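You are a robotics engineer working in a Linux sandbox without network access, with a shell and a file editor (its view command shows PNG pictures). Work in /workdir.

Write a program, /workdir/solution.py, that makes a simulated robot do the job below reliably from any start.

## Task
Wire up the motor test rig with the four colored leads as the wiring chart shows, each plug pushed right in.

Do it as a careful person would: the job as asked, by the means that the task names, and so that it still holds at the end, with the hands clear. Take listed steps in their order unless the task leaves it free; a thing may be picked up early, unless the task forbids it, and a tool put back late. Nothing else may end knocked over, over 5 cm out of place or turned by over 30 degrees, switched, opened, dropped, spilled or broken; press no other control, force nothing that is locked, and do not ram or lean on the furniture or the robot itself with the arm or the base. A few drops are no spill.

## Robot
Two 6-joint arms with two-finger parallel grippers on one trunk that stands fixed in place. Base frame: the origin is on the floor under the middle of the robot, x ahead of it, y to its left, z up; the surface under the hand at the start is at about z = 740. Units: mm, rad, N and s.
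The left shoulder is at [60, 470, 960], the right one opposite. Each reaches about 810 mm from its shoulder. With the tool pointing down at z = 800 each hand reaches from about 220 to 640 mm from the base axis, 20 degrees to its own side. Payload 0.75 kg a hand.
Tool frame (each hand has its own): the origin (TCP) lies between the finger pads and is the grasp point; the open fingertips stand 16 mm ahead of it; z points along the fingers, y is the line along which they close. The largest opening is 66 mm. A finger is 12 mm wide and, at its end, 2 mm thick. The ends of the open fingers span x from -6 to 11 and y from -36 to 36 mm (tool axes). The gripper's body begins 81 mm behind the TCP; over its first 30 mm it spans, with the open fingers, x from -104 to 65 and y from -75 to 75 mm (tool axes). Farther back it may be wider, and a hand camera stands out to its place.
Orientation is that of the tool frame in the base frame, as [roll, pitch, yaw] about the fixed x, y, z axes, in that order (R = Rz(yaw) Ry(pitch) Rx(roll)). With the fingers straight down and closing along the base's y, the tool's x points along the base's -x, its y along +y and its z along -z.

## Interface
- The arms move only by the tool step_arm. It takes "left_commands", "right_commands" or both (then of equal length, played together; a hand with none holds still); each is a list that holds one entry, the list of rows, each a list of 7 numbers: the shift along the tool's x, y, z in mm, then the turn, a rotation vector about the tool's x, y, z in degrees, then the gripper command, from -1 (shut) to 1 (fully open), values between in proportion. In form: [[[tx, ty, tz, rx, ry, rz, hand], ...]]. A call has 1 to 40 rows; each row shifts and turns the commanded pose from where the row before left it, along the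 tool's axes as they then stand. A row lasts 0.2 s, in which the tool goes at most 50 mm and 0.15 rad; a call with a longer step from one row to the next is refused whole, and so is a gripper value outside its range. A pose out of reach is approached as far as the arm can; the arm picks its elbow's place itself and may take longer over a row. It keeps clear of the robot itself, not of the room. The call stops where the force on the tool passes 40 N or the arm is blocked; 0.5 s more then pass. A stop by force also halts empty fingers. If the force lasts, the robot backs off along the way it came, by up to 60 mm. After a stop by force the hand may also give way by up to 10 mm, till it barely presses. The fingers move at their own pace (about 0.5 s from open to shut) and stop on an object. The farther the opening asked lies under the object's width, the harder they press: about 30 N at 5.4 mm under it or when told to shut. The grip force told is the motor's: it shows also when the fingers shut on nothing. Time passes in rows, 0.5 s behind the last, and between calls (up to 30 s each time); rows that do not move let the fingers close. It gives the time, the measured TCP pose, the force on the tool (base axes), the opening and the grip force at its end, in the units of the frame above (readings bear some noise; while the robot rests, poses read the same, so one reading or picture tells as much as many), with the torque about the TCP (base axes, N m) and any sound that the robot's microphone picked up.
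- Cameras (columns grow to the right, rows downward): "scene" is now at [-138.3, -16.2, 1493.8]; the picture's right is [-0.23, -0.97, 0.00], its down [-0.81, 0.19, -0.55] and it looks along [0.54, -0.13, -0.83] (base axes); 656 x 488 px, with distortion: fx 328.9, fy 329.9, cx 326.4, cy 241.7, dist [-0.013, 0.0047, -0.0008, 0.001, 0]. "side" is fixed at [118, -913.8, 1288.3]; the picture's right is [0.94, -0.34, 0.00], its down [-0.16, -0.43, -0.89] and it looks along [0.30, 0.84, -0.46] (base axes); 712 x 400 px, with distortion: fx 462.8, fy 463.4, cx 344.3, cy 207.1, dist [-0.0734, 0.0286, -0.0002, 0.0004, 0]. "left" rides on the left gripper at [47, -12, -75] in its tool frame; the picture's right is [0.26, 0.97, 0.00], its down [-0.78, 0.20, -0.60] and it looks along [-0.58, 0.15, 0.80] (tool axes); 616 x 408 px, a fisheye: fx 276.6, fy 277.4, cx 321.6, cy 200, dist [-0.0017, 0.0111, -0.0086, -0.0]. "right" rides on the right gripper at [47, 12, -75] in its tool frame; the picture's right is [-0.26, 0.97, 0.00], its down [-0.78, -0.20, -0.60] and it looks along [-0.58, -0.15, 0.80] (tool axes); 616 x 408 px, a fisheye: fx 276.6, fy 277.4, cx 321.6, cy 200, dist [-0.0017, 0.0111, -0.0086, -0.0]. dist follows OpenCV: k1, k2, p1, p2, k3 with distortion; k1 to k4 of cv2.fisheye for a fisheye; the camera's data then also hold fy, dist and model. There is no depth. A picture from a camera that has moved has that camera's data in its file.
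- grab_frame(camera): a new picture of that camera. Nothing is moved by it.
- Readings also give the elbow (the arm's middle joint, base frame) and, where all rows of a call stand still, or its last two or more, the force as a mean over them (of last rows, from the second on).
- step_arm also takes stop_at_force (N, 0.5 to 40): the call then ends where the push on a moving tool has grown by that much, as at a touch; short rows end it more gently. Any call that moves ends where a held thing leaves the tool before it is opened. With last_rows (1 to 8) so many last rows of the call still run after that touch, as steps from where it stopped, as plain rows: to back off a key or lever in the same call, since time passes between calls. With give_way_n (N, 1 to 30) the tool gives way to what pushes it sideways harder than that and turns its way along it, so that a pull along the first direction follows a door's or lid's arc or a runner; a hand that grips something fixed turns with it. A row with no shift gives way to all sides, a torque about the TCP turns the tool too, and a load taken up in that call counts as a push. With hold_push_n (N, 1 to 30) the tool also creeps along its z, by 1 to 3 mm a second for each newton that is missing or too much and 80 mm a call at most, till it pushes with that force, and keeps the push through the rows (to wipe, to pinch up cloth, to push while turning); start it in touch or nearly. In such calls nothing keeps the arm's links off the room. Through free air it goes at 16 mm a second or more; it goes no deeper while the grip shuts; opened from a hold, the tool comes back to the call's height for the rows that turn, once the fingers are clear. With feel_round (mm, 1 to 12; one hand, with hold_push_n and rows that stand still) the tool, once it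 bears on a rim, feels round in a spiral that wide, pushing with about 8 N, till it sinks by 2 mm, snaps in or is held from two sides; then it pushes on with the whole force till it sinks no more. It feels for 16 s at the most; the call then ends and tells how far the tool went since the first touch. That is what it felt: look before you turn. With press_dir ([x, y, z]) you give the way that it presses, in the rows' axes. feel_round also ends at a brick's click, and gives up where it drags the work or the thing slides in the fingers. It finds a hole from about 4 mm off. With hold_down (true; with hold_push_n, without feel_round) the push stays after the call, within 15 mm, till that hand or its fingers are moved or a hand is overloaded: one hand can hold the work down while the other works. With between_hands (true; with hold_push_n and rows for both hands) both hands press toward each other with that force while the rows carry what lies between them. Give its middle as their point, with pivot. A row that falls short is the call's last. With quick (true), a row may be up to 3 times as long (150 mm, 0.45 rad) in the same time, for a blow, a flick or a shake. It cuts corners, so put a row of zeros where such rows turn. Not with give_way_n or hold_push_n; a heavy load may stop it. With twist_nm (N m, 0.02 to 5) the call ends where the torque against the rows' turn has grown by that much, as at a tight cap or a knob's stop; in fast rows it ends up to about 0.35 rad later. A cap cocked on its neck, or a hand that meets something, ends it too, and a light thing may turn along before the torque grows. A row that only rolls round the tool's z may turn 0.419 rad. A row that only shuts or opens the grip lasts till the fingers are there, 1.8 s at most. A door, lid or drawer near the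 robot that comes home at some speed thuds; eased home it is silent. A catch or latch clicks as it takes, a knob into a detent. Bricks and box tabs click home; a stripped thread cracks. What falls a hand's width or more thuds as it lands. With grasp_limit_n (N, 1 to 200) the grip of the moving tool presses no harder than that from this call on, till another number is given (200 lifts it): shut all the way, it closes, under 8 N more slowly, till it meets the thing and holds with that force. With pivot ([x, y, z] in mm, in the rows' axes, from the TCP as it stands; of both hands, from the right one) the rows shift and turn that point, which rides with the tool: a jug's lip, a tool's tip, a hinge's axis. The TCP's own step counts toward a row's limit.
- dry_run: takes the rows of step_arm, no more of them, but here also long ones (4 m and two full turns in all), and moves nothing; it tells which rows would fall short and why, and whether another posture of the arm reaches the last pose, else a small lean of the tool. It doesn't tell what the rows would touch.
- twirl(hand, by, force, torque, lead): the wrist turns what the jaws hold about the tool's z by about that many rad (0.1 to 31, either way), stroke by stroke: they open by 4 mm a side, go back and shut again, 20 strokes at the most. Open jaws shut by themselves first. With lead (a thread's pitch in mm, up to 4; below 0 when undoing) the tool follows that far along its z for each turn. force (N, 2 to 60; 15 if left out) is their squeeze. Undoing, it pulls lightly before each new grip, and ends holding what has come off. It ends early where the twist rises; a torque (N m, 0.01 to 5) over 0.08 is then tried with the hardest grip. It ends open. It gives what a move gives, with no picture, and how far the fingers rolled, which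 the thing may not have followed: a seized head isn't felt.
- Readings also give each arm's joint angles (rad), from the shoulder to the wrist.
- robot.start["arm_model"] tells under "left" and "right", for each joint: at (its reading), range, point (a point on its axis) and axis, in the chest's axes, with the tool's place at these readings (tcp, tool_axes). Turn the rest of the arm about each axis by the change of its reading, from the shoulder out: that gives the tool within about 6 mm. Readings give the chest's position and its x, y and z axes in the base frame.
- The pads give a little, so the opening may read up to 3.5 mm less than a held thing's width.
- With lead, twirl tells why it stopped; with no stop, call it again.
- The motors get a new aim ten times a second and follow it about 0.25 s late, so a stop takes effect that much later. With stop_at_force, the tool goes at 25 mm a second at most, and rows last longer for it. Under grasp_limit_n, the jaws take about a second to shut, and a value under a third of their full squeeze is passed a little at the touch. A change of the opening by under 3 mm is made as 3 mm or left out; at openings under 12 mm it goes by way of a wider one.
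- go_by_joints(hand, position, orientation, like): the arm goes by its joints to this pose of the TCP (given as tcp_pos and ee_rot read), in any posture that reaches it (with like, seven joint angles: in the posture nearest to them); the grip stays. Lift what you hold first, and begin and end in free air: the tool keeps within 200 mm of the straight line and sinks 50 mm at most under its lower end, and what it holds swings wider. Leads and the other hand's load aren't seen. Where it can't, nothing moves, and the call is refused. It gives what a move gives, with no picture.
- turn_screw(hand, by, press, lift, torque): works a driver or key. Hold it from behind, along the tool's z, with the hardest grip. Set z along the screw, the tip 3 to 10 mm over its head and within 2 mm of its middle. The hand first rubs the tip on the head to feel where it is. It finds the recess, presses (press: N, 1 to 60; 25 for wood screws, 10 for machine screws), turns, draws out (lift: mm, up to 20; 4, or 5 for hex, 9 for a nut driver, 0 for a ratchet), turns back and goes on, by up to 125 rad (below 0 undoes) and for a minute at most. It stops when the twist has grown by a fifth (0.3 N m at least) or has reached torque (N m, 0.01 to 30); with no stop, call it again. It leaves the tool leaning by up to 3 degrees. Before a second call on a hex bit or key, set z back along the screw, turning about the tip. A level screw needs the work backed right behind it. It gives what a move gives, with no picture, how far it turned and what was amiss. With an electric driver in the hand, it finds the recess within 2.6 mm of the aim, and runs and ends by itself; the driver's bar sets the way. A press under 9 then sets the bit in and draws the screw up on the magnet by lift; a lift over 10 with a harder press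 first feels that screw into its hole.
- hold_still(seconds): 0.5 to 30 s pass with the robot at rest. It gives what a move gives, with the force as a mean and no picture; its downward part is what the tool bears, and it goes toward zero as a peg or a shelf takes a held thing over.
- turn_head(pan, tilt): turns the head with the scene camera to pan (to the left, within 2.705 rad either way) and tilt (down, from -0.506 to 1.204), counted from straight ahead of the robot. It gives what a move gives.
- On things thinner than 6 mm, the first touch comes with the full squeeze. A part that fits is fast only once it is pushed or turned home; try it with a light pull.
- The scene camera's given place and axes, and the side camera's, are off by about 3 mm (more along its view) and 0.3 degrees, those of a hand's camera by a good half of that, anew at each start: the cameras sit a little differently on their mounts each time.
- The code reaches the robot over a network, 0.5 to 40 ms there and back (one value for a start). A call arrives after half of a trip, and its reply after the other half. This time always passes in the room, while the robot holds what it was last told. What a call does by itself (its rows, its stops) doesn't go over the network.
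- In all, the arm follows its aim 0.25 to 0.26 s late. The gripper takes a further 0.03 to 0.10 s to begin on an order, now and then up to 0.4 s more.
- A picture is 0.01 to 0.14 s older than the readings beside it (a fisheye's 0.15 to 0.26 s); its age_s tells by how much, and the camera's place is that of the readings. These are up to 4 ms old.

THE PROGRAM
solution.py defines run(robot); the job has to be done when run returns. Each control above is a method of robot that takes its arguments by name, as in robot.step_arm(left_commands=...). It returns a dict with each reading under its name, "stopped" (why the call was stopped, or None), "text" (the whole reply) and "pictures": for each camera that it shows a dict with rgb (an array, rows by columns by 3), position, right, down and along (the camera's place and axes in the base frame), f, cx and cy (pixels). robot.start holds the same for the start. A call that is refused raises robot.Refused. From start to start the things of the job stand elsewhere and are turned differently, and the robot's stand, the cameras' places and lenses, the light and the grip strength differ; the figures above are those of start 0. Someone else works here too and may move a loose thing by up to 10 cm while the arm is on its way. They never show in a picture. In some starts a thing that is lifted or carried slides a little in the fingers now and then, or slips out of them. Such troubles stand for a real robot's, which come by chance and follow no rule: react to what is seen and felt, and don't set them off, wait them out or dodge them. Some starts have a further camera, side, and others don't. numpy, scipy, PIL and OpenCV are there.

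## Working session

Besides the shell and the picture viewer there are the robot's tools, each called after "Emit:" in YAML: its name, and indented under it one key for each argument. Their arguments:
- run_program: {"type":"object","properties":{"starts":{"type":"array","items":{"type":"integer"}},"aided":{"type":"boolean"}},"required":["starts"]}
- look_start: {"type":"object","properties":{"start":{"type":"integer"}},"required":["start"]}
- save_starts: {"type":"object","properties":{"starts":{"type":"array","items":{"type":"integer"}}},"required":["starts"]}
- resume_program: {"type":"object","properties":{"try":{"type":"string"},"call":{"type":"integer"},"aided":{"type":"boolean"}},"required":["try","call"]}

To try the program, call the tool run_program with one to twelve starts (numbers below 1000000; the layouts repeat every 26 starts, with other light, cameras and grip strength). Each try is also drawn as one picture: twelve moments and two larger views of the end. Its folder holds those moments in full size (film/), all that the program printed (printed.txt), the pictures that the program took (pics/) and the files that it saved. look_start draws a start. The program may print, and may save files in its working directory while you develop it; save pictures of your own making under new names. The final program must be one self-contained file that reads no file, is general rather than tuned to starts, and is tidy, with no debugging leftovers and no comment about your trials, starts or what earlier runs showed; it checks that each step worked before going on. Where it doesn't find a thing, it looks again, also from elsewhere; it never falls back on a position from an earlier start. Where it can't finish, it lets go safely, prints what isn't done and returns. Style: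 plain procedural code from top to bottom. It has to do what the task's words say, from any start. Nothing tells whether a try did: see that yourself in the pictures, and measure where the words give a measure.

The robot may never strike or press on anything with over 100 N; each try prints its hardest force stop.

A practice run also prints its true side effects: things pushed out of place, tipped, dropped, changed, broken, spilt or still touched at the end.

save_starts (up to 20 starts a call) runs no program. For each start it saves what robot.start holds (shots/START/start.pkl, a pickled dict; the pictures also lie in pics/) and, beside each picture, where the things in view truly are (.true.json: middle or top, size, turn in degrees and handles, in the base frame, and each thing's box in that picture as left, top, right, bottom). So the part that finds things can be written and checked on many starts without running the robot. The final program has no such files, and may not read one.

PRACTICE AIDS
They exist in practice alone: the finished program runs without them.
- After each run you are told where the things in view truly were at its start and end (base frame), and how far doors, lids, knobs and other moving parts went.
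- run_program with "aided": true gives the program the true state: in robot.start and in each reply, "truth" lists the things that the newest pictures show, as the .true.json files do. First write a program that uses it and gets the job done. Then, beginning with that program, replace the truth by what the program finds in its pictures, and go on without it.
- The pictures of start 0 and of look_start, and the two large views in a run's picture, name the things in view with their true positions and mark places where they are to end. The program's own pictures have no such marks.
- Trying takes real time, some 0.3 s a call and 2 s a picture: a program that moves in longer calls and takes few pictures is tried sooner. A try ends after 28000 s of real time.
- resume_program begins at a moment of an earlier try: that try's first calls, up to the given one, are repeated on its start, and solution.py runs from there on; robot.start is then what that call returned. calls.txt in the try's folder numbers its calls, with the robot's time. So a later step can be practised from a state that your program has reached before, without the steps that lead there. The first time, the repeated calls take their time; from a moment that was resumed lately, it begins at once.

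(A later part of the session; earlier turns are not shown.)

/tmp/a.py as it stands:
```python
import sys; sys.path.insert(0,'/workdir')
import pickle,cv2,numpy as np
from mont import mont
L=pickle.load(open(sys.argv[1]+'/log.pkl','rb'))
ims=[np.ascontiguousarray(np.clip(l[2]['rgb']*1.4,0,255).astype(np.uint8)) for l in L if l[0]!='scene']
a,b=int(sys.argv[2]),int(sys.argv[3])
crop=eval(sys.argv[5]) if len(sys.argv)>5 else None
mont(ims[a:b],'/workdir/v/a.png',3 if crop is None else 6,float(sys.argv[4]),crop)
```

```bash
cd /workdir && cat src/d_job.py
```

```text
# ---------------------------------------------------------------- overview

def survey(bot, rig):
    """Looks at the whole table with the hands out of the way; returns the view if it shows the rig."""
    for hand in HANDS:
        park(bot, rig, hand)
    pan = (0.0, 0.15, -0.15)[rig.searches % 3]
    if pan != bot.pan:
        note(bot, bot.robot.turn_head(pan=pan, tilt=0.85))
        bot.pan = pan
    TAG[0] = ('survey', dict(rig.boxes), list(rig.filled))  #D
    view = look(bot, 'scene')
    boxes = {}
    for name in BOXES:
        p, R, share = box_from_above(view, name, rig.boxes.get(name))
        if name in rig.boxes and (share < 0.7 or np.linalg.norm(p - rig.boxes[name][0]) > 8):
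            p, R, share = max((p, R, share), box_from_above(view, name), key=lambda found: found[2])
        if name not in rig.boxes or share < 0.7 or np.linalg.norm(p - rig.boxes[name][0]) > 3: print(' box', name, p, round(np.degrees(heading_of(R))), round(share, 2))  #D
        if share < 0.5:
            return None
        boxes[name] = p, R
    rig.boxes, rig.holds = boxes, {}
    for name, low, high in blocks_of(rig):
        hide(view, boxes[name][0] + grid(*zip(low, high)) @ boxes[name][1].T)
    places, colours, seen = top_view(view, np.arange(170, 640, 2.0), np.arange(-600, 600, 2.0), TABLE + PLUG_HALF)
    maps = colour_maps(colours, seen, 2.0)
    mat = cv2.morphologyEx(maps['mat'].astype(np.uint8), cv2.MORPH_OPEN, np.ones((9, 9)))
    _, labels, stats, _ = cv2.connectedComponentsWithStats(cv2.morphologyEx(mat, cv2.MORPH_CLOSE, np.ones((17, 17))))
    if len(stats) < 2:
        return None
    hull = cv2.convexHull(cv2.findNonZero((labels == 1 + np.argmax(stats[1:, 4])).astype(np.uint8)))
    on_mat = cv2.fillConvexPoly(np.zeros_like(mat), hull, 1)
    # The lane is a strip of the mat that lies before the loops of the connected leads.
    lane = max(places[on_mat > 0][:, 0].min() + 50, boxes['controller'][0][0] - 215)
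    rig.map = SimpleNamespace(places=places, likeness=maps, lane=lane,
                              off_mat=2 * cv2.distanceTransform(1 - on_mat, cv2.DIST_L2, 3),
                              clutter=np.max([maps[c] for c in TINT] + [~seen, on_mat == 0], 0))
    return view


def loose_plugs(rig, colour):
    """The likeliest loose plugs of a colour in the overview, without those looked for in vain."""
    penalty = 0.5 * ramp(rig.map.off_mat, 0, 30)
    for other, place in rig.in_vain:
        if other == colour:
            penalty = penalty + (np.linalg.norm(rig.map.places - place, axis=-1) < 25)
    spots = plug_spots(rig.map.places, rig.map.likeness[colour], 2.0, len(free_sockets(rig, colour)), penalty)
    return [spot for spot in spots if spot.score > 0.4]


def under_loop(rig, colour, places):
    """How surely, from 0 to 1, places on the table lie under a lead's loop once it is connected."""
    (a, A), (b, B) = (socket_pose(rig, socket) for socket in rig.wiring[colour])
    span, offset = np.linalg.norm(b - a), places - (a + b) / 2
    inside = np.minimum(span / 2 - np.abs(offset @ unit(b - a)), 170 - 0.3 * span + offset @ unit(A[:, 0] + B[:, 0]))
    return ramp(inside, -35, -10)


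def covered(rig, places):
    return sum(under_loop(rig, colour, places) for colour in rig.wiring if not free_sockets(rig, colour))


# ---------------------------------------------------------------- planning

def grasp_pose(plug, tilt, backward=False):
    """The hand's pose with the fingertips on the table, beside the middle of a plug's body."""
    R = tool_axes(plug.heading + np.pi * backward, tilt)
    return plug.p - rot_z(plug.heading) @ [-3 if backward else 9, 0, PLUG_HALF - 1] - R @ HEEL, R


def seat_pose(p, R, tilt, roll):
    """The hand's pose around a plug that is home in the socket at p."""
    T = R @ tool_axes(0, tilt, roll)
    return p - R @ rot([roll, 0, 0]) @ [PLUG_FRONT + 9, 0, PLUG_HALF] - T @ HEEL, T


def strain(arm, rig, poses):
    """A cost for passing close to limits or things; infinite where a pose can't be taken."""
    room = min(leeway(arm, *pose) for pose in poses)
    if room < 0:
        return np.inf
    gap = min(clearance(rig, *pose) for pose in poses)
    return np.inf if gap < 3 else 3 * ramp(room, 0.25, 0) ** 2 + 8 * ramp(gap, 16, 3) ** 2


def grasp_strain(arm, rig, plug, tilt, backward=False):
    p, R = grasp_pose(plug, tilt, backward)
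    return strain(arm, rig, [(p - back * R[:, 2], R) for back in (0, 50, HOVER)] + [(p + 50 * UP, R)])


def possible_holds(bot, rig, hand):
    """The poses in which a hand can press on the controller's heat sink or lid, with their costs."""
    foot, Q = rig.boxes['controller']
    arm, side, holds = bot.arms[hand], HANDS[hand], []
    points = np.vstack([HAND_POINTS[HAND_POINTS[:, 2] < -35], WRIST_POINTS])
    spots = np.vstack([grid([72, 92], [0, 25, 48], [BOXES['controller']['height']]),
                       grid([28], [25, 50, 72], [BOXES['controller']['top']])])
    for (x, y, z), heading, tilt, spin in itertools.product(spots, np.radians(range(-90, 16, 15)),
                                                            (0.3, 0.55, 0.75, 0.9, 1.0), (-0.8, -0.4, 0, 0.4, 0.8)):
        T = tool_axes(side * heading, tilt) @ rot_z(spin)
        p = foot + Q @ [x, side * y, z] - T @ [2.5, 0, 17]
        room = min(leeway(arm, p + height * UP, T) for height in (0, -20, 45))
        gap = clearance(rig, p, T, points) if room > 0 else 0
        if gap > 10:
            cost = y / 60 + tilt + 0.3 * abs(spin) + 2 * ramp(room, 0.2, 0) ** 2 + 2 * ramp(gap, 30, 10) ** 2
            holds.append(SimpleNamespace(cost=cost, p=p, R=T, body=body_of(arm, p, T)[::2]))
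    return sorted(holds, key=lambda hold: hold.cost)


def best_hold(bot, rig, hand, busy_pose):
    """The cost of the best hold that keeps clear of the other arm in its pose, and that hold."""
    if hand not in rig.holds:
        rig.holds[hand] = possible_holds(bot, rig, hand)
    busy, best = cKDTree(body_of(bot.arms[OTHER[hand]], *busy_pose)), (np.inf, None)
    for hold in rig.holds[hand]:
        if hold.cost >= best[0]:
            break
        gap = busy.query(hold.body, distance_upper_bound=75)[0].min()
        cost = hold.cost + 4 * ramp(gap, 75, 35) ** 2
        if gap > 35 and cost < best[0]:
            best = cost, hold
            hold.gap = gap  #D
    return best


def ways_to_plug_in(bot, rig, socket):
    """For each hand and tilt of the fingers that will do at a socket: the cost and the best roll."""
    p, R = socket_pose(rig, socket)
    ways = {}
    for hand, tilt in itertools.product(HANDS, (0.25, 0.35, 0.45, 0.55, 0.62)):
        best = np.inf, 0
        for roll in (0, 0.15, -0.15, 0.3, -0.3, 0.45, -0.45):
            home, T = seat_pose(p, R, tilt, roll)
            poses = [(home - back * R[:, 0], T) for back in (0, 40, 88)] + [(p + R @ OVER_SOCKET, T)]
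            cost = strain(bot.arms[hand], rig, poses) + 3 * abs(roll) + 6 * abs(tilt - 0.42)
            if socket[0] == 'controller' and cost < best[0]:
                # The controller is light: unheld, it gives way, above all to a push near its ends.
                unheld = 7 if abs(socket_offset(socket)[1]) > 50 else 3
                cost += min(0.4 * best_hold(bot, rig, OTHER[hand], (home, T))[0], unheld)
            best = min(best, (cost, roll))
        if best[0] < np.inf:
            ways[hand, tilt] = best
    return ways


def plan_direct(bot, rig, plug, socket, ways):
    """The easiest way to take a plug from where it lies right to a socket, if there is one."""
    moves = [SimpleNamespace(cost=cost + grasp_strain(bot.arms[hand], rig, plug, tilt), plug=plug, hand=hand,
                             tilt=tilt, backward=False, roll=roll, socket=socket, lay_at=None)
             for (hand, tilt), (cost, roll) in ways.items()]
    return min((move for move in moves if move.cost < np.inf), key=lambda move: move.cost, default=None)


def plan_relay(bot, rig, plug, socket, ways, anchor):
    """The easiest way to lay a plug on a free place from which it can go right to a socket."""
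    grasps = sorted((grasp_strain(bot.arms[hand], rig, plug, tilt, backward) + 2 * abs(tilt - 0.25) + backward,
                     hand, tilt, backward)
                    for hand, tilt, backward in itertools.product(HANDS, (0, 0.12, 0.25, 0.4, 0.55), (False, True)))
    grasps = [grasp for grasp in grasps if grasp[0] < np.inf][:4]
    places = rig.map.places[::10, ::10]
    way = sum(np.linalg.norm(places - end, axis=-1) for end in (plug.p, socket_pose(rig, socket)[0]))
    cost = 40 * cv2.blur(rig.map.clutter.astype(np.float32), (35, 35))[::10, ::10] + 4 * covered(rig, places)
    cost += way / 150 + np.abs(places[..., 1]) / 100
    if anchor is not None:
        cost += np.maximum(np.linalg.norm(places - anchor, axis=-1) - (LEAD - 75), 0) / 8
    best = None
    for k in np.argsort(cost, axis=None)[:300]:
        place, base = places.reshape(-1, 3)[k], cost.flat[k]
        if not grasps or best and base + grasps[0][0] + min(ways.values())[0] > best.total:
            break
        for heading in np.radians(range(-90, 91, 30)):
            laid = SimpleNamespace(p=place, heading=heading)
            pulled = np.cos(heading - np.arctan2(*(place - (plug.p if anchor is None else anchor))[1::-1]))
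            first, hand, tilt, backward = min(
                (grasp[0] + grasp_strain(bot.arms[grasp[1]], rig, laid, *grasp[2:]), *grasp[1:]) for grasp in grasps)
            total = base + first + 1 - pulled
            onward = total < (best.total if best else np.inf) and plan_direct(bot, rig, laid, socket, ways)
            if onward and (not best or total + onward.cost < best.total):
                best = SimpleNamespace(total=total + onward.cost, cost=first + onward.cost + 3.5, plug=plug,
                                       hand=hand, tilt=tilt, backward=backward, socket=socket, lay_at=laid)
    return best


def plan_move(bot, rig, colour, plugs, ways):
    """What to do next with a lead: a plug, the hand that takes it and where it goes."""
    taken = [socket_pose(rig, socket) for socket in rig.wiring[colour] if socket in rig.filled]
    anchor = taken[0][0] - 40 * taken[0][1][:, 0] if taken else None
    pairs = [(plug, socket) for plug in plugs for socket in ways if ways[socket]]
    direct = [plan_direct(bot, rig, plug, socket, ways[socket]) for plug, socket in pairs]

    def burden(plug, socket):
        mishaps = sum(np.linalg.norm(place - plug.p) < 25 for place in rig.mishaps)
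        return np.linalg.norm(plug.p - socket_pose(rig, socket)[0]) / 100 + 8 * covered(rig, plug.p) + 5 * mishaps

    def other_end(plug, socket):
        return sum(min(move.cost if move else 8, 8) + 0.8 * burden(*pair) for pair, move in zip(pairs, direct)
                   if pair[0] is not plug and pair[1] != socket)

    best, least = None, np.inf
    for (plug, socket), move in sorted(zip(pairs, direct), key=lambda entry: burden(*entry[0])):
        besides = burden(plug, socket) + other_end(plug, socket)
        relayed = min(ways[socket].values())[0] + 3.5
        if relayed < min(move.cost if move else np.inf, least - besides):
            relay = plan_relay(bot, rig, plug, socket, ways[socket], anchor)
            move = min(filter(None, (move, relay)), key=lambda option: option.cost, default=None)
        if move and move.cost + besides < least:
            best, least = move, move.cost + besides
    return best


def choose_lead(rig, loose):
    """The lead to go on with: one that lies near its sockets and whose loop will bury no loose plugs."""
    def cost(colour):
        free, buried = free_sockets(rig, colour), 0
        for other in loose:
            if other != colour:
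                under = under_loop(rig, colour, np.array([plug.p for plug in loose[other]]))
                buried += 10 * under.min() + under.max()
        way = np.mean([np.linalg.norm(plug.p - socket_pose(rig, s)[0]) for plug in loose[colour] for s in free])
        order = (buried - 2 if len(free) == 1 else min(buried, 4)) - 5 * (colour == rig.relayed)
        return order + way / 150 + 2 * rig.failures[colour]

    return min(loose, key=cost)


# ---------------------------------------------------------------- taking and laying down

def approach(bot, rig, colour, plugs, sockets):
    """Brings a hand over one of the plugs; returns the move that suits it as it is seen from there."""
    ways = {socket: ways_to_plug_in(bot, rig, socket) for socket in sockets}
    for _ in range(3):
        move = plan_move(bot, rig, colour, plugs, ways)
        if not move:
            return None
        print(' plan', move.hand, move.plug.p, round(np.degrees(move.plug.heading)), 'tilt', move.tilt, move.backward, move.socket[1], (move.lay_at.p, round(np.degrees(move.lay_at.heading))) if move.lay_at else move.roll, round(move.cost, 1))  #D
        park(bot, rig, OTHER[move.hand])
        p, R = grasp_pose(move.plug, move.tilt, move.backward)
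        bot.arms[move.hand].grip = OPEN / 33 - 1
        if not travel(bot, rig, move.hand, p - HOVER * R[:, 2], R):
            return None
        TAG[0] = ('hover', colour, move.plug)  #D
        seen = plug_on_table(look(bot, move.hand), colour, move.plug, 50)
        if not seen:
            rig.in_vain.append((colour, move.plug.p))
            return None
        if np.linalg.norm((seen.p - move.plug.p)[:2]) < 25 and abs(wrap(seen.heading - move.plug.heading)) < 0.35:
            move.plug = seen
            return move
        seen.p[2] = TABLE + PLUG_HALF
        plugs = [seen]
    rig.mishaps.append(plugs[0].p)
    return None


def take(bot, colour, move):
    """Takes the plug under the hand and lifts it; returns its pose in the tool's frame, or None."""
    hand, plug = move.hand, move.plug
    for back in (55, 26):
        p, R = grasp_pose(plug, move.tilt, move.backward)
        if not settle(bot, hand, p - back * R[:, 2], R, 3):
            return None
        TAG[0] = ('near', colour, plug)  #D
        seen = plug_on_table(look(bot, hand), colour, plug, 20)
        if not seen or abs(wrap(seen.heading - plug.heading)) > 0.4:
            return None
        plug = seen
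    p, R = grasp_pose(plug, move.tilt, move.backward)
    if not touch_down(bot, hand, p, R, 6):
        return None
    tcp, T = measured(bot, hand)
    middle = np.r_[plug.p[:2], (tcp + T @ HEEL)[2] + PLUG_HALF]
    if not (nudge(bot, hand, tcp + 0.8 * UP, T, free=False) and set_fingers(bot, hand, 0)):
        return None
    touched = tcp  #D
    tcp, T = measured(bot, hand)
    print('   grip', bot.reply[hand + '_opening'], bot.reply[hand + '_gripper_force'], tcp - p, tcp - touched, force_on(bot, hand))  #D
    if abs(bot.reply[hand + '_opening'] - HELD) > 1.8 or not nudge(bot, hand, p + 50 * UP, R, free=False):
        return None
    return ((middle - tcp) @ T * [1, 0, 1], T.T @ rot_z(plug.heading)) if holds_plug(bot, hand) else None


def let_go(bot, hand):
    """Opens the fingers and draws them clear of the plug."""
    p, R = measured(bot, hand)
< truncated lines 286-300 >
...ig, move.socket)[0][1] - middle)
    for x, tilt in itertools.product(rig.map.lane + np.array([0, 30, 60]), (0.3, 0.15, 0)):
        pose = np.array([x, y, TABLE + 85]), tool_axes(0, tilt)
        if leeway(bot.arms[move.hand], *pose) > 0.1:
            return travel(bot, rig, move.hand, *pose)
    return True


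# ---------------------------------------------------------------- plugging in

def find_socket(bot, rig, hand, socket, tilt, roll):
    """Looks at the box from above its face; returns the view and the socket's pose as this hand sees it."""
    p, R = socket_pose(rig, socket)
    for aside in (0, 25 * HANDS[hand]):
        if not travel(bot, rig, hand, p + R @ (OVER_SOCKET + [0, aside, 0]), R @ tool_axes(0, tilt, roll)):
            return None
        TAG[0] = ('box', socket, rig.boxes[socket[0]])  #D
        view = look(bot, hand)
        foot, Q, share = box_from_hand(view, socket[0], *rig.boxes[socket[0]])
        print('   box', socket[1], (foot + Q @ socket_offset(socket) - p) @ R, np.degrees(rotvec(R.T @ Q)), round(share, 2))  #D
        if share > 0.5:
            return view, foot + Q @ socket_offset(socket), Q
    return None


def pin_place(bot, job):
    """Where the tip of the held plug's pin is in the socket's frame."""
    p, T = measured(bot, job.hand)
    return (p + T @ (job.held[0] + job.held[1] @ PIN_TIP) - job.hole) @ job.R


def pin_pose(job, depth, aside=(0, 0)):
    """The hand's pose that holds the pin in line with the socket, its tip at this place."""
    T = job.R @ rot_y(-0.02) @ rot([job.roll, 0, 0]) @ job.held[1].T
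    return job.hole + job.R @ [depth, *aside] - T @ (job.held[0] + job.held[1] @ PIN_TIP), T


def look_at_pin(bot, job, span, over_mat):
    """Measures the held plug and its socket in one picture; False if either isn't seen."""
    TAG[0] = ('socket', job.colour, job.socket, job.hole, job.R, job.held, span)  #D
    view = look(bot, job.hand)
    held, plug_share, rear_moved = plug_in_hand(view, job.colour, job.held)
    # Only against the mat is the plug's whole outline sure; before the box, its rear tells if it has slid.
    if over_mat or rear_moved > 2:
        job.held = held
    tcp, T = view['tool']
    hole, R, share = socket_from_hand(view, job.socket, job.hole, job.R, (tcp + T @ job.held[0], T @ job.held[1]), span)
    moved = (hole - job.hole) @ R  #D
    if share > 0.4:
        job.hole, job.R = hole, R
    print('   socket moved', moved, round(share, 2), 'tip', job.held[0] + job.held[1] @ PIN_TIP, round(plug_share, 2), round(rear_moved, 1), 'at', pin_place(bot, job))  #D
    return share > 0.4 and plug_share > 0.4 and holds_plug(bot, job.hand)


def line_up(bot, rig, job, aim):
    """Brings the pin close before the hole, looking three times on the way."""
    for depth, span in ((-70, 14), (-20, 6), (-8, 3)):
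        # From afar, the socket shows between the fingers only with the hand a little to the side.
        aside = (-10 * HANDS[job.hand], 0) if depth < -50 else aim
        if strain(bot.arms[job.hand], rig, [pin_pose(job, depth), pin_pose(job, 10)]) == np.inf:
            print('   strained')  #D
            return False
        if not (all(nudge(bot, job.hand, *pin_pose(job, depth - back, aside)) for back in (5, 0))
                and look_at_pin(bot, job, span, depth < -50)):
            return False
    return True


def enter_hole(bot, job, aim):
    """Feeds the pin gently into the hole; False if it meets the face instead."""
    hand = job.hand
    if not (nudge(bot, hand, *pin_pose(job, -5.5, aim)) and nudge(bot, hand, *pin_pose(job, -3, aim), still=3)):
        return False
    rest = force_on(bot, hand)
    trace = []  #D
    for depth in (-1, 1, 3, 5):
        if not nudge(bot, hand, *pin_pose(job, depth, aim), free=False, still=2):
            return False
        trace.append('%.1f:%.0f' % (pin_place(bot, job)[0], (force_on(bot, hand) - rest) @ job.R[:, 0]))  #D
        if (rest - force_on(bot, hand)) @ job.R[:, 0] > 4.5:
            break
    print('     in', aim, ' '.join(trace), pin_place(bot, job), truth(bot, job))  #D
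    for push, radius, least in ((4, 3, -9), (5, 3.5, 3), (6, 4, 4), (7, 5, 5), (7, 6, 7)):
        done = circle(bot, hand, job.R, push, radius, 1)
        print('     enter', push, pin_place(bot, job), force_on(bot, hand) @ job.R, truth(bot, job))  #D
        if not done or not least < pin_place(bot, job)[0] < 8:
            break
    return pin_place(bot, job)[0] > 7


def hold_down(bot, rig, hand, hold):
    """Presses with shut fingers on top of the controller."""
    arm = bot.arms[hand]
    arm.grip = -0.9
    if travel(bot, rig, hand, hold.p + 45 * UP, hold.R) and touch_down(bot, hand, hold.p, hold.R, 16):
        for force in (12, 22):
            send(bot, hand, [pressing(arm, *measured(bot, hand), -force * UP)], still=2, step=5)
    print('   hold', round(hold.cost, 1), round(min(hold.gap, 99)), measured(bot, hand)[0] - hold.p, force_on(bot, hand), round(np.arccos(-hold.R[2, 2]), 2))  #D


def push_home(bot, rig, job):
    """Pushes the plug in, harder and harder, till it snaps; the other hand holds the controller meanwhile."""
    hand, helper, hold = job.hand, OTHER[job.hand], None
    if job.socket[0] == 'controller' and bot.snaps == job.snaps:
        p, T = measured(bot, hand)
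        hold = best_hold(bot, rig, helper, (p + 8 * job.R[:, 0], T))[1]
    if hold:
        hold_down(bot, rig, helper, hold)
    for push, radius in ((7, 6), (8, 6), (9, 7), (10, 6), (12, 8), (14, 6), (16, 8), (18, 7), (20, 9)):
        giving_way = pin_place(bot, job)[0] > PIN + 9
        if bot.snaps > job.snaps or giving_way or not circle(bot, hand, job.R, push, radius, 2):
            break
        print('     push', push, pin_place(bot, job), force_on(bot, hand) @ job.R, truth(bot, job))  #D
    send(bot, hand, [pressing(bot.arms[hand], *measured(bot, hand), np.zeros(3))])
    if hold:
        nudge(bot, helper, hold.p + 45 * UP, hold.R, free=False)
        park(bot, rig, helper)


def plug_in(bot, rig, colour, move, held):
    """Carries the held plug to its socket and pushes it in; returns the job if the pin is in."""
    found = find_socket(bot, rig, move.hand, move.socket, move.tilt, move.roll)
    if not found or not holds_plug(bot, move.hand):
        return None
    job = SimpleNamespace(hand=move.hand, socket=move.socket, colour=colour, tilt=move.tilt, roll=move.roll,
                          held=held, hole=found[1], R=found[2], snaps=bot.snaps)
    p, T = pin_pose(job, -75, (-10 * HANDS[job.hand], 0))
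    if not send(bot, job.hand, [(p + 70 * UP, T), (p, T)]):
        return None
    for aim in ((0, 0), (0, -1.3), (0, 1.3), (0, 0)):
        lined_up = line_up(bot, rig, job, aim)
        if lined_up and enter_hole(bot, job, aim):
            push_home(bot, rig, job)
            return job
        depth, *aside = pin_place(bot, job)
        for back in (0, 6, 14, 30):
            nudge(bot, job.hand, *pin_pose(job, depth - back, aside), free=False)
        if not lined_up:
            break
    return None


def gap_of(bot, rig, hand, colour, socket, tilt, roll):
    """How far the plug stands out of its socket, and the socket's pose; None if no plug is seen there."""
    found = find_socket(bot, rig, hand, socket, tilt, roll)
    if not found:
        return None
    TAG[0] = LOG[-1]['tag'] = ('check', colour, socket, rig.boxes[socket[0]])  #D
    gap, share = gap_at_socket(found[0], colour, *found[1:])
    print('   check', socket[1], 'gap', round(gap, 1), round(share, 2))  #D
    return (gap, *found[1:]) if share > 0.35 else None


def release_and_check(bot, rig, job):
    """Lets go of a plug that was pushed; it is in doubt unless it snapped or is seen to be home."""
    let_go(bot, job.hand)
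    seen = gap_of(bot, rig, job.hand, job.colour, job.socket, job.tilt, job.roll)
    snapped = bot.snaps > job.snaps
    home = seen[0] < (3.5 if snapped else 1.5) if seen else snapped
    if not home:
        rig.doubts.append(job.socket)
    print('RESULT', 'in' if home else 'doubt', job.socket[1])  #D
    return home


def inspect(bot, rig, socket, press_anyway):
    """Looks closely at a plug that was put in and, if it stands out, takes it again and pushes it home."""
    colour = next(colour for colour in rig.wiring if socket in rig.wiring[colour])
    rig.filled.remove(socket)
    ways = ways_to_plug_in(bot, rig, socket)
    rig.filled.append(socket)
    for (hand, tilt), (_, roll) in sorted(ways.items(), key=lambda way: way[1])[:2]:
        park(bot, rig, OTHER[hand])
        bot.arms[hand].grip = OPEN / 33 - 1
        seen = gap_of(bot, rig, hand, colour, socket, tilt, roll)
        if seen:
            break
    else:
        rig.filled.remove(socket)
        return False
    gap, hole, R = seen
    if gap < 2.5 and not press_anyway:
        return True
    p, T = seat_pose(hole - gap * R[:, 0], R, tilt, roll)
    if settle(bot, hand, p - 40 * T[:, 2], T, 3):
        plug = hole - (gap + PLUG_FRONT) * R[:, 0], R
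        TAG[0] = ('again', colour, socket, hole, R, plug)  #D
        hole, R, share = socket_from_hand(look(bot, hand), socket, hole, R, plug, 8)
        print('   again', (hole - seen[1]) @ R, round(share, 2))  #D
        p, T = seat_pose(hole - gap * R[:, 0], R, tilt, roll)
        if share > 0.3 and all(settle(bot, hand, p - back * T[:, 2], T) for back in (18, 0)):
            set_fingers(bot, hand, 0)
    held = (hole - (gap + PLUG_FRONT) * R[:, 0] - p) @ T, T.T @ R
    job = SimpleNamespace(hand=hand, socket=socket, colour=colour, tilt=tilt, roll=roll,
                          held=held, hole=hole, R=R, snaps=bot.snaps)
    if holds_plug(bot, hand) and gap < 2.5:
        circle(bot, hand, R, 7, 4, 1)
    elif holds_plug(bot, hand):
        push_home(bot, rig, job)
    return release_and_check(bot, rig, job)


# ---------------------------------------------------------------- the job

def move_a_plug(bot, rig, colour, plugs):
    """Puts one of a lead's plugs into a socket, or lays it where that can be done from; True if it worked."""
    sockets, rig.relayed = free_sockets(rig, colour), None
    way, farthest = max((np.linalg.norm(plug.p - socket_pose(rig, s)[0]), s) for plug in plugs for s in sockets)
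    # A lead from afar goes to its farthest socket first, which draws its other end along.
    from_afar = len(sockets) == 2 and way > LEAD + 35
    move = approach(bot, rig, colour, plugs, [farthest] if from_afar else sockets)
    if not move:
        print('RESULT no approach')  #D
        return False
    held = take(bot, colour, move)
    if held and move.lay_at:
        print('RESULT relay')  #D
        rig.relayed = colour
        return lay_down(bot, rig, move, move.lay_at)
    if not held:
        print('RESULT not taken')  #D
        rig.mishaps.append(move.plug.p)
        if bot.arms[move.hand].grip < -0.9:
            let_go(bot, move.hand)
        return False
    job = (not from_afar or draw_along(bot, rig, move)) and plug_in(bot, rig, colour, move, held)
    if job:
        rig.filled.append(move.socket)
        return release_and_check(bot, rig, job)
    print('RESULT not in', holds_plug(bot, move.hand))  #D
    if holds_plug(bot, move.hand):
        lay_down(bot, rig, move, move.plug)
    else:
        let_go(bot, move.hand)
    return False


def wire_up(bot, rig):
    """Works till every plug is in and has been seen to be home at the end; True if it got there."""
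    for _ in range(40):
        view = survey(bot, rig)
        rig.wiring = rig.wiring or (view and read_chart(view, rig))
        if not (view and rig.wiring):
            rig.searches += 1
        elif rig.doubts:
            print('== inspect', rig.doubts[0], round(bot.reply['t']))  #D
            inspect(bot, rig, rig.doubts.pop(0), False)
        elif len(rig.filled) == len(SOCKETS):
            print('== final', round(bot.reply['t']))  #D
            # After a pop, some plug may have come loose without standing out.
            popped, bot.pops = bot.pops > 0, 0
            if all([inspect(bot, rig, socket, popped) for socket in SOCKETS]):
                return True
        else:
            loose = {colour: loose_plugs(rig, colour) for colour in rig.wiring if free_sockets(rig, colour)}
            loose = {colour: plugs for colour, plugs in loose.items() if plugs}
            if not loose:
                print('== none found')  #D
                rig.searches, rig.in_vain = rig.searches + 1, []
                continue
            colour = choose_lead(rig, loose)
            print('==', colour, round(bot.reply['t']), [(s.p[:2], round(np.degrees(s.heading)), round(float(s.score), 2)) for s in loose[colour]])  #D
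            if move_a_plug(bot, rig, colour, loose[colour]):
                rig.in_vain = []
            else:
                rig.failures[colour] += 1
            if sum(rig.failures.values()) > 5: break  #D
    return False


def truth(bot, job):  #D
    tcp, T = np.array(bot.reply[job.hand + '_tcp_pos']), bot.reply.get('truth', [])  #D
    P = [x for x in T if x['name'] == job.colour + ' plug' and np.linalg.norm(x['centre'] - tcp) < 40]  #D
    B = [x for x in T if x['name'] == {'supply': 'bench supply', 'controller': 'speed controller', 'motor': 'motor stand'}[job.socket[0]]]  #D
    if not P: return ''  #D
    P = P[0]; yaw = (P['yaw'] + 180) % 180 - 90; tilt = P['tilt'] - 90  #D
    if not B: return 'T ? %s %d %d' % (np.array(P['centre'], int), yaw, tilt)  #D
    B = B[0]; Q = rot_z(np.radians(B['yaw'] + 90))  #D
    hole = np.array([*B['centre'][:2], 740.]) - (59.5 if job.socket[0] == 'supply' else 65) * Q[:, 0] + Q @ socket_offset(job.socket)  #D
    return 'T %s y%d p%d box%s%d' % ((P['centre'] + rot_z(np.radians(yaw)) @ rot_y(-np.radians(tilt)) @ [30, 0, 0] - hole) @ Q, yaw - B['yaw'] - 90, tilt, np.array(B['centre'][:2], int), B['yaw'] + 90)  #D
  #D
  #D
def run(robot):
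    bot = SimpleNamespace(robot=robot, reply=robot.start, pan=None, snaps=0, pops=0,
                          arms={hand: make_arm(robot.start, hand) for hand in HANDS})
    for hand, arm in bot.arms.items():
        arm.command = measured(bot, hand)
        arm.camera = camera_mount(bot, hand, robot.start['pictures'][hand])
    rig = SimpleNamespace(boxes={}, map=None, holds={}, wiring=None, filled=[], doubts=[], searches=0,
                          in_vain=[], mishaps=[], relayed=None, failures=dict.fromkeys(TINT, 0))
    try:
        done = wire_up(bot, rig)
    except robot.Refused as refusal:
        print('The robot refused a move:', refusal)
        done = False
    for hand in HANDS:
        if holds_plug(bot, hand):
            let_go(bot, hand)
        park(bot, rig, hand)
    if done:
        print('All eight plugs are home.')
    elif not rig.wiring:
        print('Not done: the rig or its chart was not found.')
    else:
        left = [' '.join(s) for s in SOCKETS if s not in rig.filled or s in rig.doubts]
        print('Not done:', ', '.join(left) or 'the last check of the plugs')
```

```bash
cd /workdir && cat exp/a.py && cat build.py
```

```text
COUNT = [0]
def spring_of(arm, q, force):
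    return np.array([pose_for(arm, q + d)[0] - pose_for(arm, q)[0] for d in 1e-5 * np.eye(6)]) @ force * 100 / JOINT_STIFFNESS

def round_of(bot, job, aim, push, kind, turns):
    arm = bot.arms[job.hand]; d = pin_place(bot, job)[0]
    J = lambda depth, a=(0, 0): joints_for(arm, *pin_pose(job, depth, np.add(aim, a)))
    q = J(d + 1); way = J(d + 2) - q
    mid, half = np.mean(arm.lead, 0), (arm.lead[1] - arm.lead[0]) / 2
    adv = mid + half * np.tanh(way / 0.0005); spring = spring_of(arm, q, push * job.R[:, 0])
    A = np.arange(1, 8 * turns + 1) * np.pi / 4
    if kind == 0:
        r = 5 / np.linalg.norm((job.hole - arm.shoulder)[:2])
        Q = [q + adv + spring + np.r_[r * np.sin(a), np.zeros(5)] for a in A]
    elif kind == 1:
        Q, last, lead = [], J(d), adv
        for a in A:
            g = J(d + 1, 1.5 * np.array([np.cos(a), np.sin(a)]))
            lead = mid + half * np.tanh((g - last + 0.3 * way) / 0.0004); last = g
            Q.append(g + lead + spring)
        Q.append(q + adv + spring)
    elif kind == 2:
        p, T = pressing(arm, *pin_pose(job, d, np.add(aim, (0, -1.5))), push * job.R[:, 0])
        Q = [joints_for(arm, p + 6 * job.R @ [0, np.cos(a), np.sin(a)], T) for a in A] + [joints_for(arm, p, T)]
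    else:
        W = np.array([J(d + 1, 4 * np.array([np.cos(a), np.sin(a)])) - q for a in A])
        centre = q + spring + mid + np.maximum(half - np.abs(W).max(0), 0) * np.tanh(way / 0.0005)
        Q = list(centre + W) + [centre]
    return send(bot, job.hand, [pose_for(arm, x) for x in Q], still=1)

def enter_hole(bot, job, aim):
    hand = job.hand; job.aim = aim
    if not (nudge(bot, hand, *pin_pose(job, -5.5, aim)) and nudge(bot, hand, *pin_pose(job, -3, aim), still=3)):
        return False
    rest = force_on(bot, hand); trace = []
    for depth in (-1, 1, 3, 5, 7, 9, 11, 13):
        if not nudge(bot, hand, *pin_pose(job, depth, aim), free=False, still=2):
            return False
        trace.append('%.1f:%.0f' % (pin_place(bot, job)[0], (force_on(bot, hand) - rest) @ job.R[:, 0]))
        if (rest - force_on(bot, hand)) @ job.R[:, 0] > 4.5 and pin_place(bot, job)[0] < depth - 1.5:
            break
    print('     in', aim, ' '.join(trace), pin_place(bot, job), rest @ job.R, truth(bot, job))
    return pin_place(bot, job)[0] > 2.6

def push_home(bot, rig, job):
    hand, helper, hold = job.hand, OTHER[job.hand], None
    COUNT[0] += 1; kind = (COUNT[0] + int(bot.robot.start['left_tcp_pos'][0])) % 4; aim = getattr(job, 'aim', (0, 0))
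    print('   kind', kind, job.socket[1], hand)
    if job.socket[0] == 'controller' and bot.snaps == job.snaps:
        p, T = measured(bot, hand)
        hold = best_hold(bot, rig, helper, (p + 8 * job.R[:, 0], T))[1]
    if hold:
        hold_down(bot, rig, helper, hold)
    for push in (2, 4, 6, 8, 10, 12, 14, 17, 20, 23):
        place = pin_place(bot, job)
        if bot.snaps > job.snaps or place[0] > PIN + 6 or np.hypot(*place[1:]) > 6 or not round_of(bot, job, aim, push, kind, 1 + (push > 5)):
            break
        print('     push', push, pin_place(bot, job), force_on(bot, hand) @ job.R, truth(bot, job))
    send(bot, hand, [pressing(bot.arms[hand], *measured(bot, hand), np.zeros(3))])
    if hold:
        nudge(bot, helper, hold.p + 45 * UP, hold.R, free=False)
        park(bot, rig, helper)

_survey = survey
class Enough(Exception): pass
def survey(bot, rig):
    if bot.reply['t'] > 340: raise bot.robot.Refused('enough')
    return _survey(bot, rig)
import sys,re
src=''.join(open('/workdir/src/'+f).read() for f in('a_base.py','b_arm.py','c_see.py','d_job.py'))
if len(sys.argv)>1 and sys.argv[1]=='final':
    src='\n'.join(l for l in src.split('\n') if not l.rstrip().endswith('#D'))
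else:
    src=src.replace("import pickle  #D","import pickle, builtins\n_f=[]\ndef print(*a):\n    if not _f: _f.append(open('dbg.txt','w'))\n    builtins.print(*a,file=_f[0],flush=True)\n    if str(a[0]).startswith(('Not','All','The')): builtins.print(*a)")
    if len(sys.argv)>1: src+='\n'+open(sys.argv[1]).read()
    src+='''
_run=run
def run(robot):
    try: _run(robot)
    finally: pickle.dump((robot.start['arm_model'], LOG), open('log.pkl', 'wb'))
'''
open('/workdir/solution.py','w').write(src)
```

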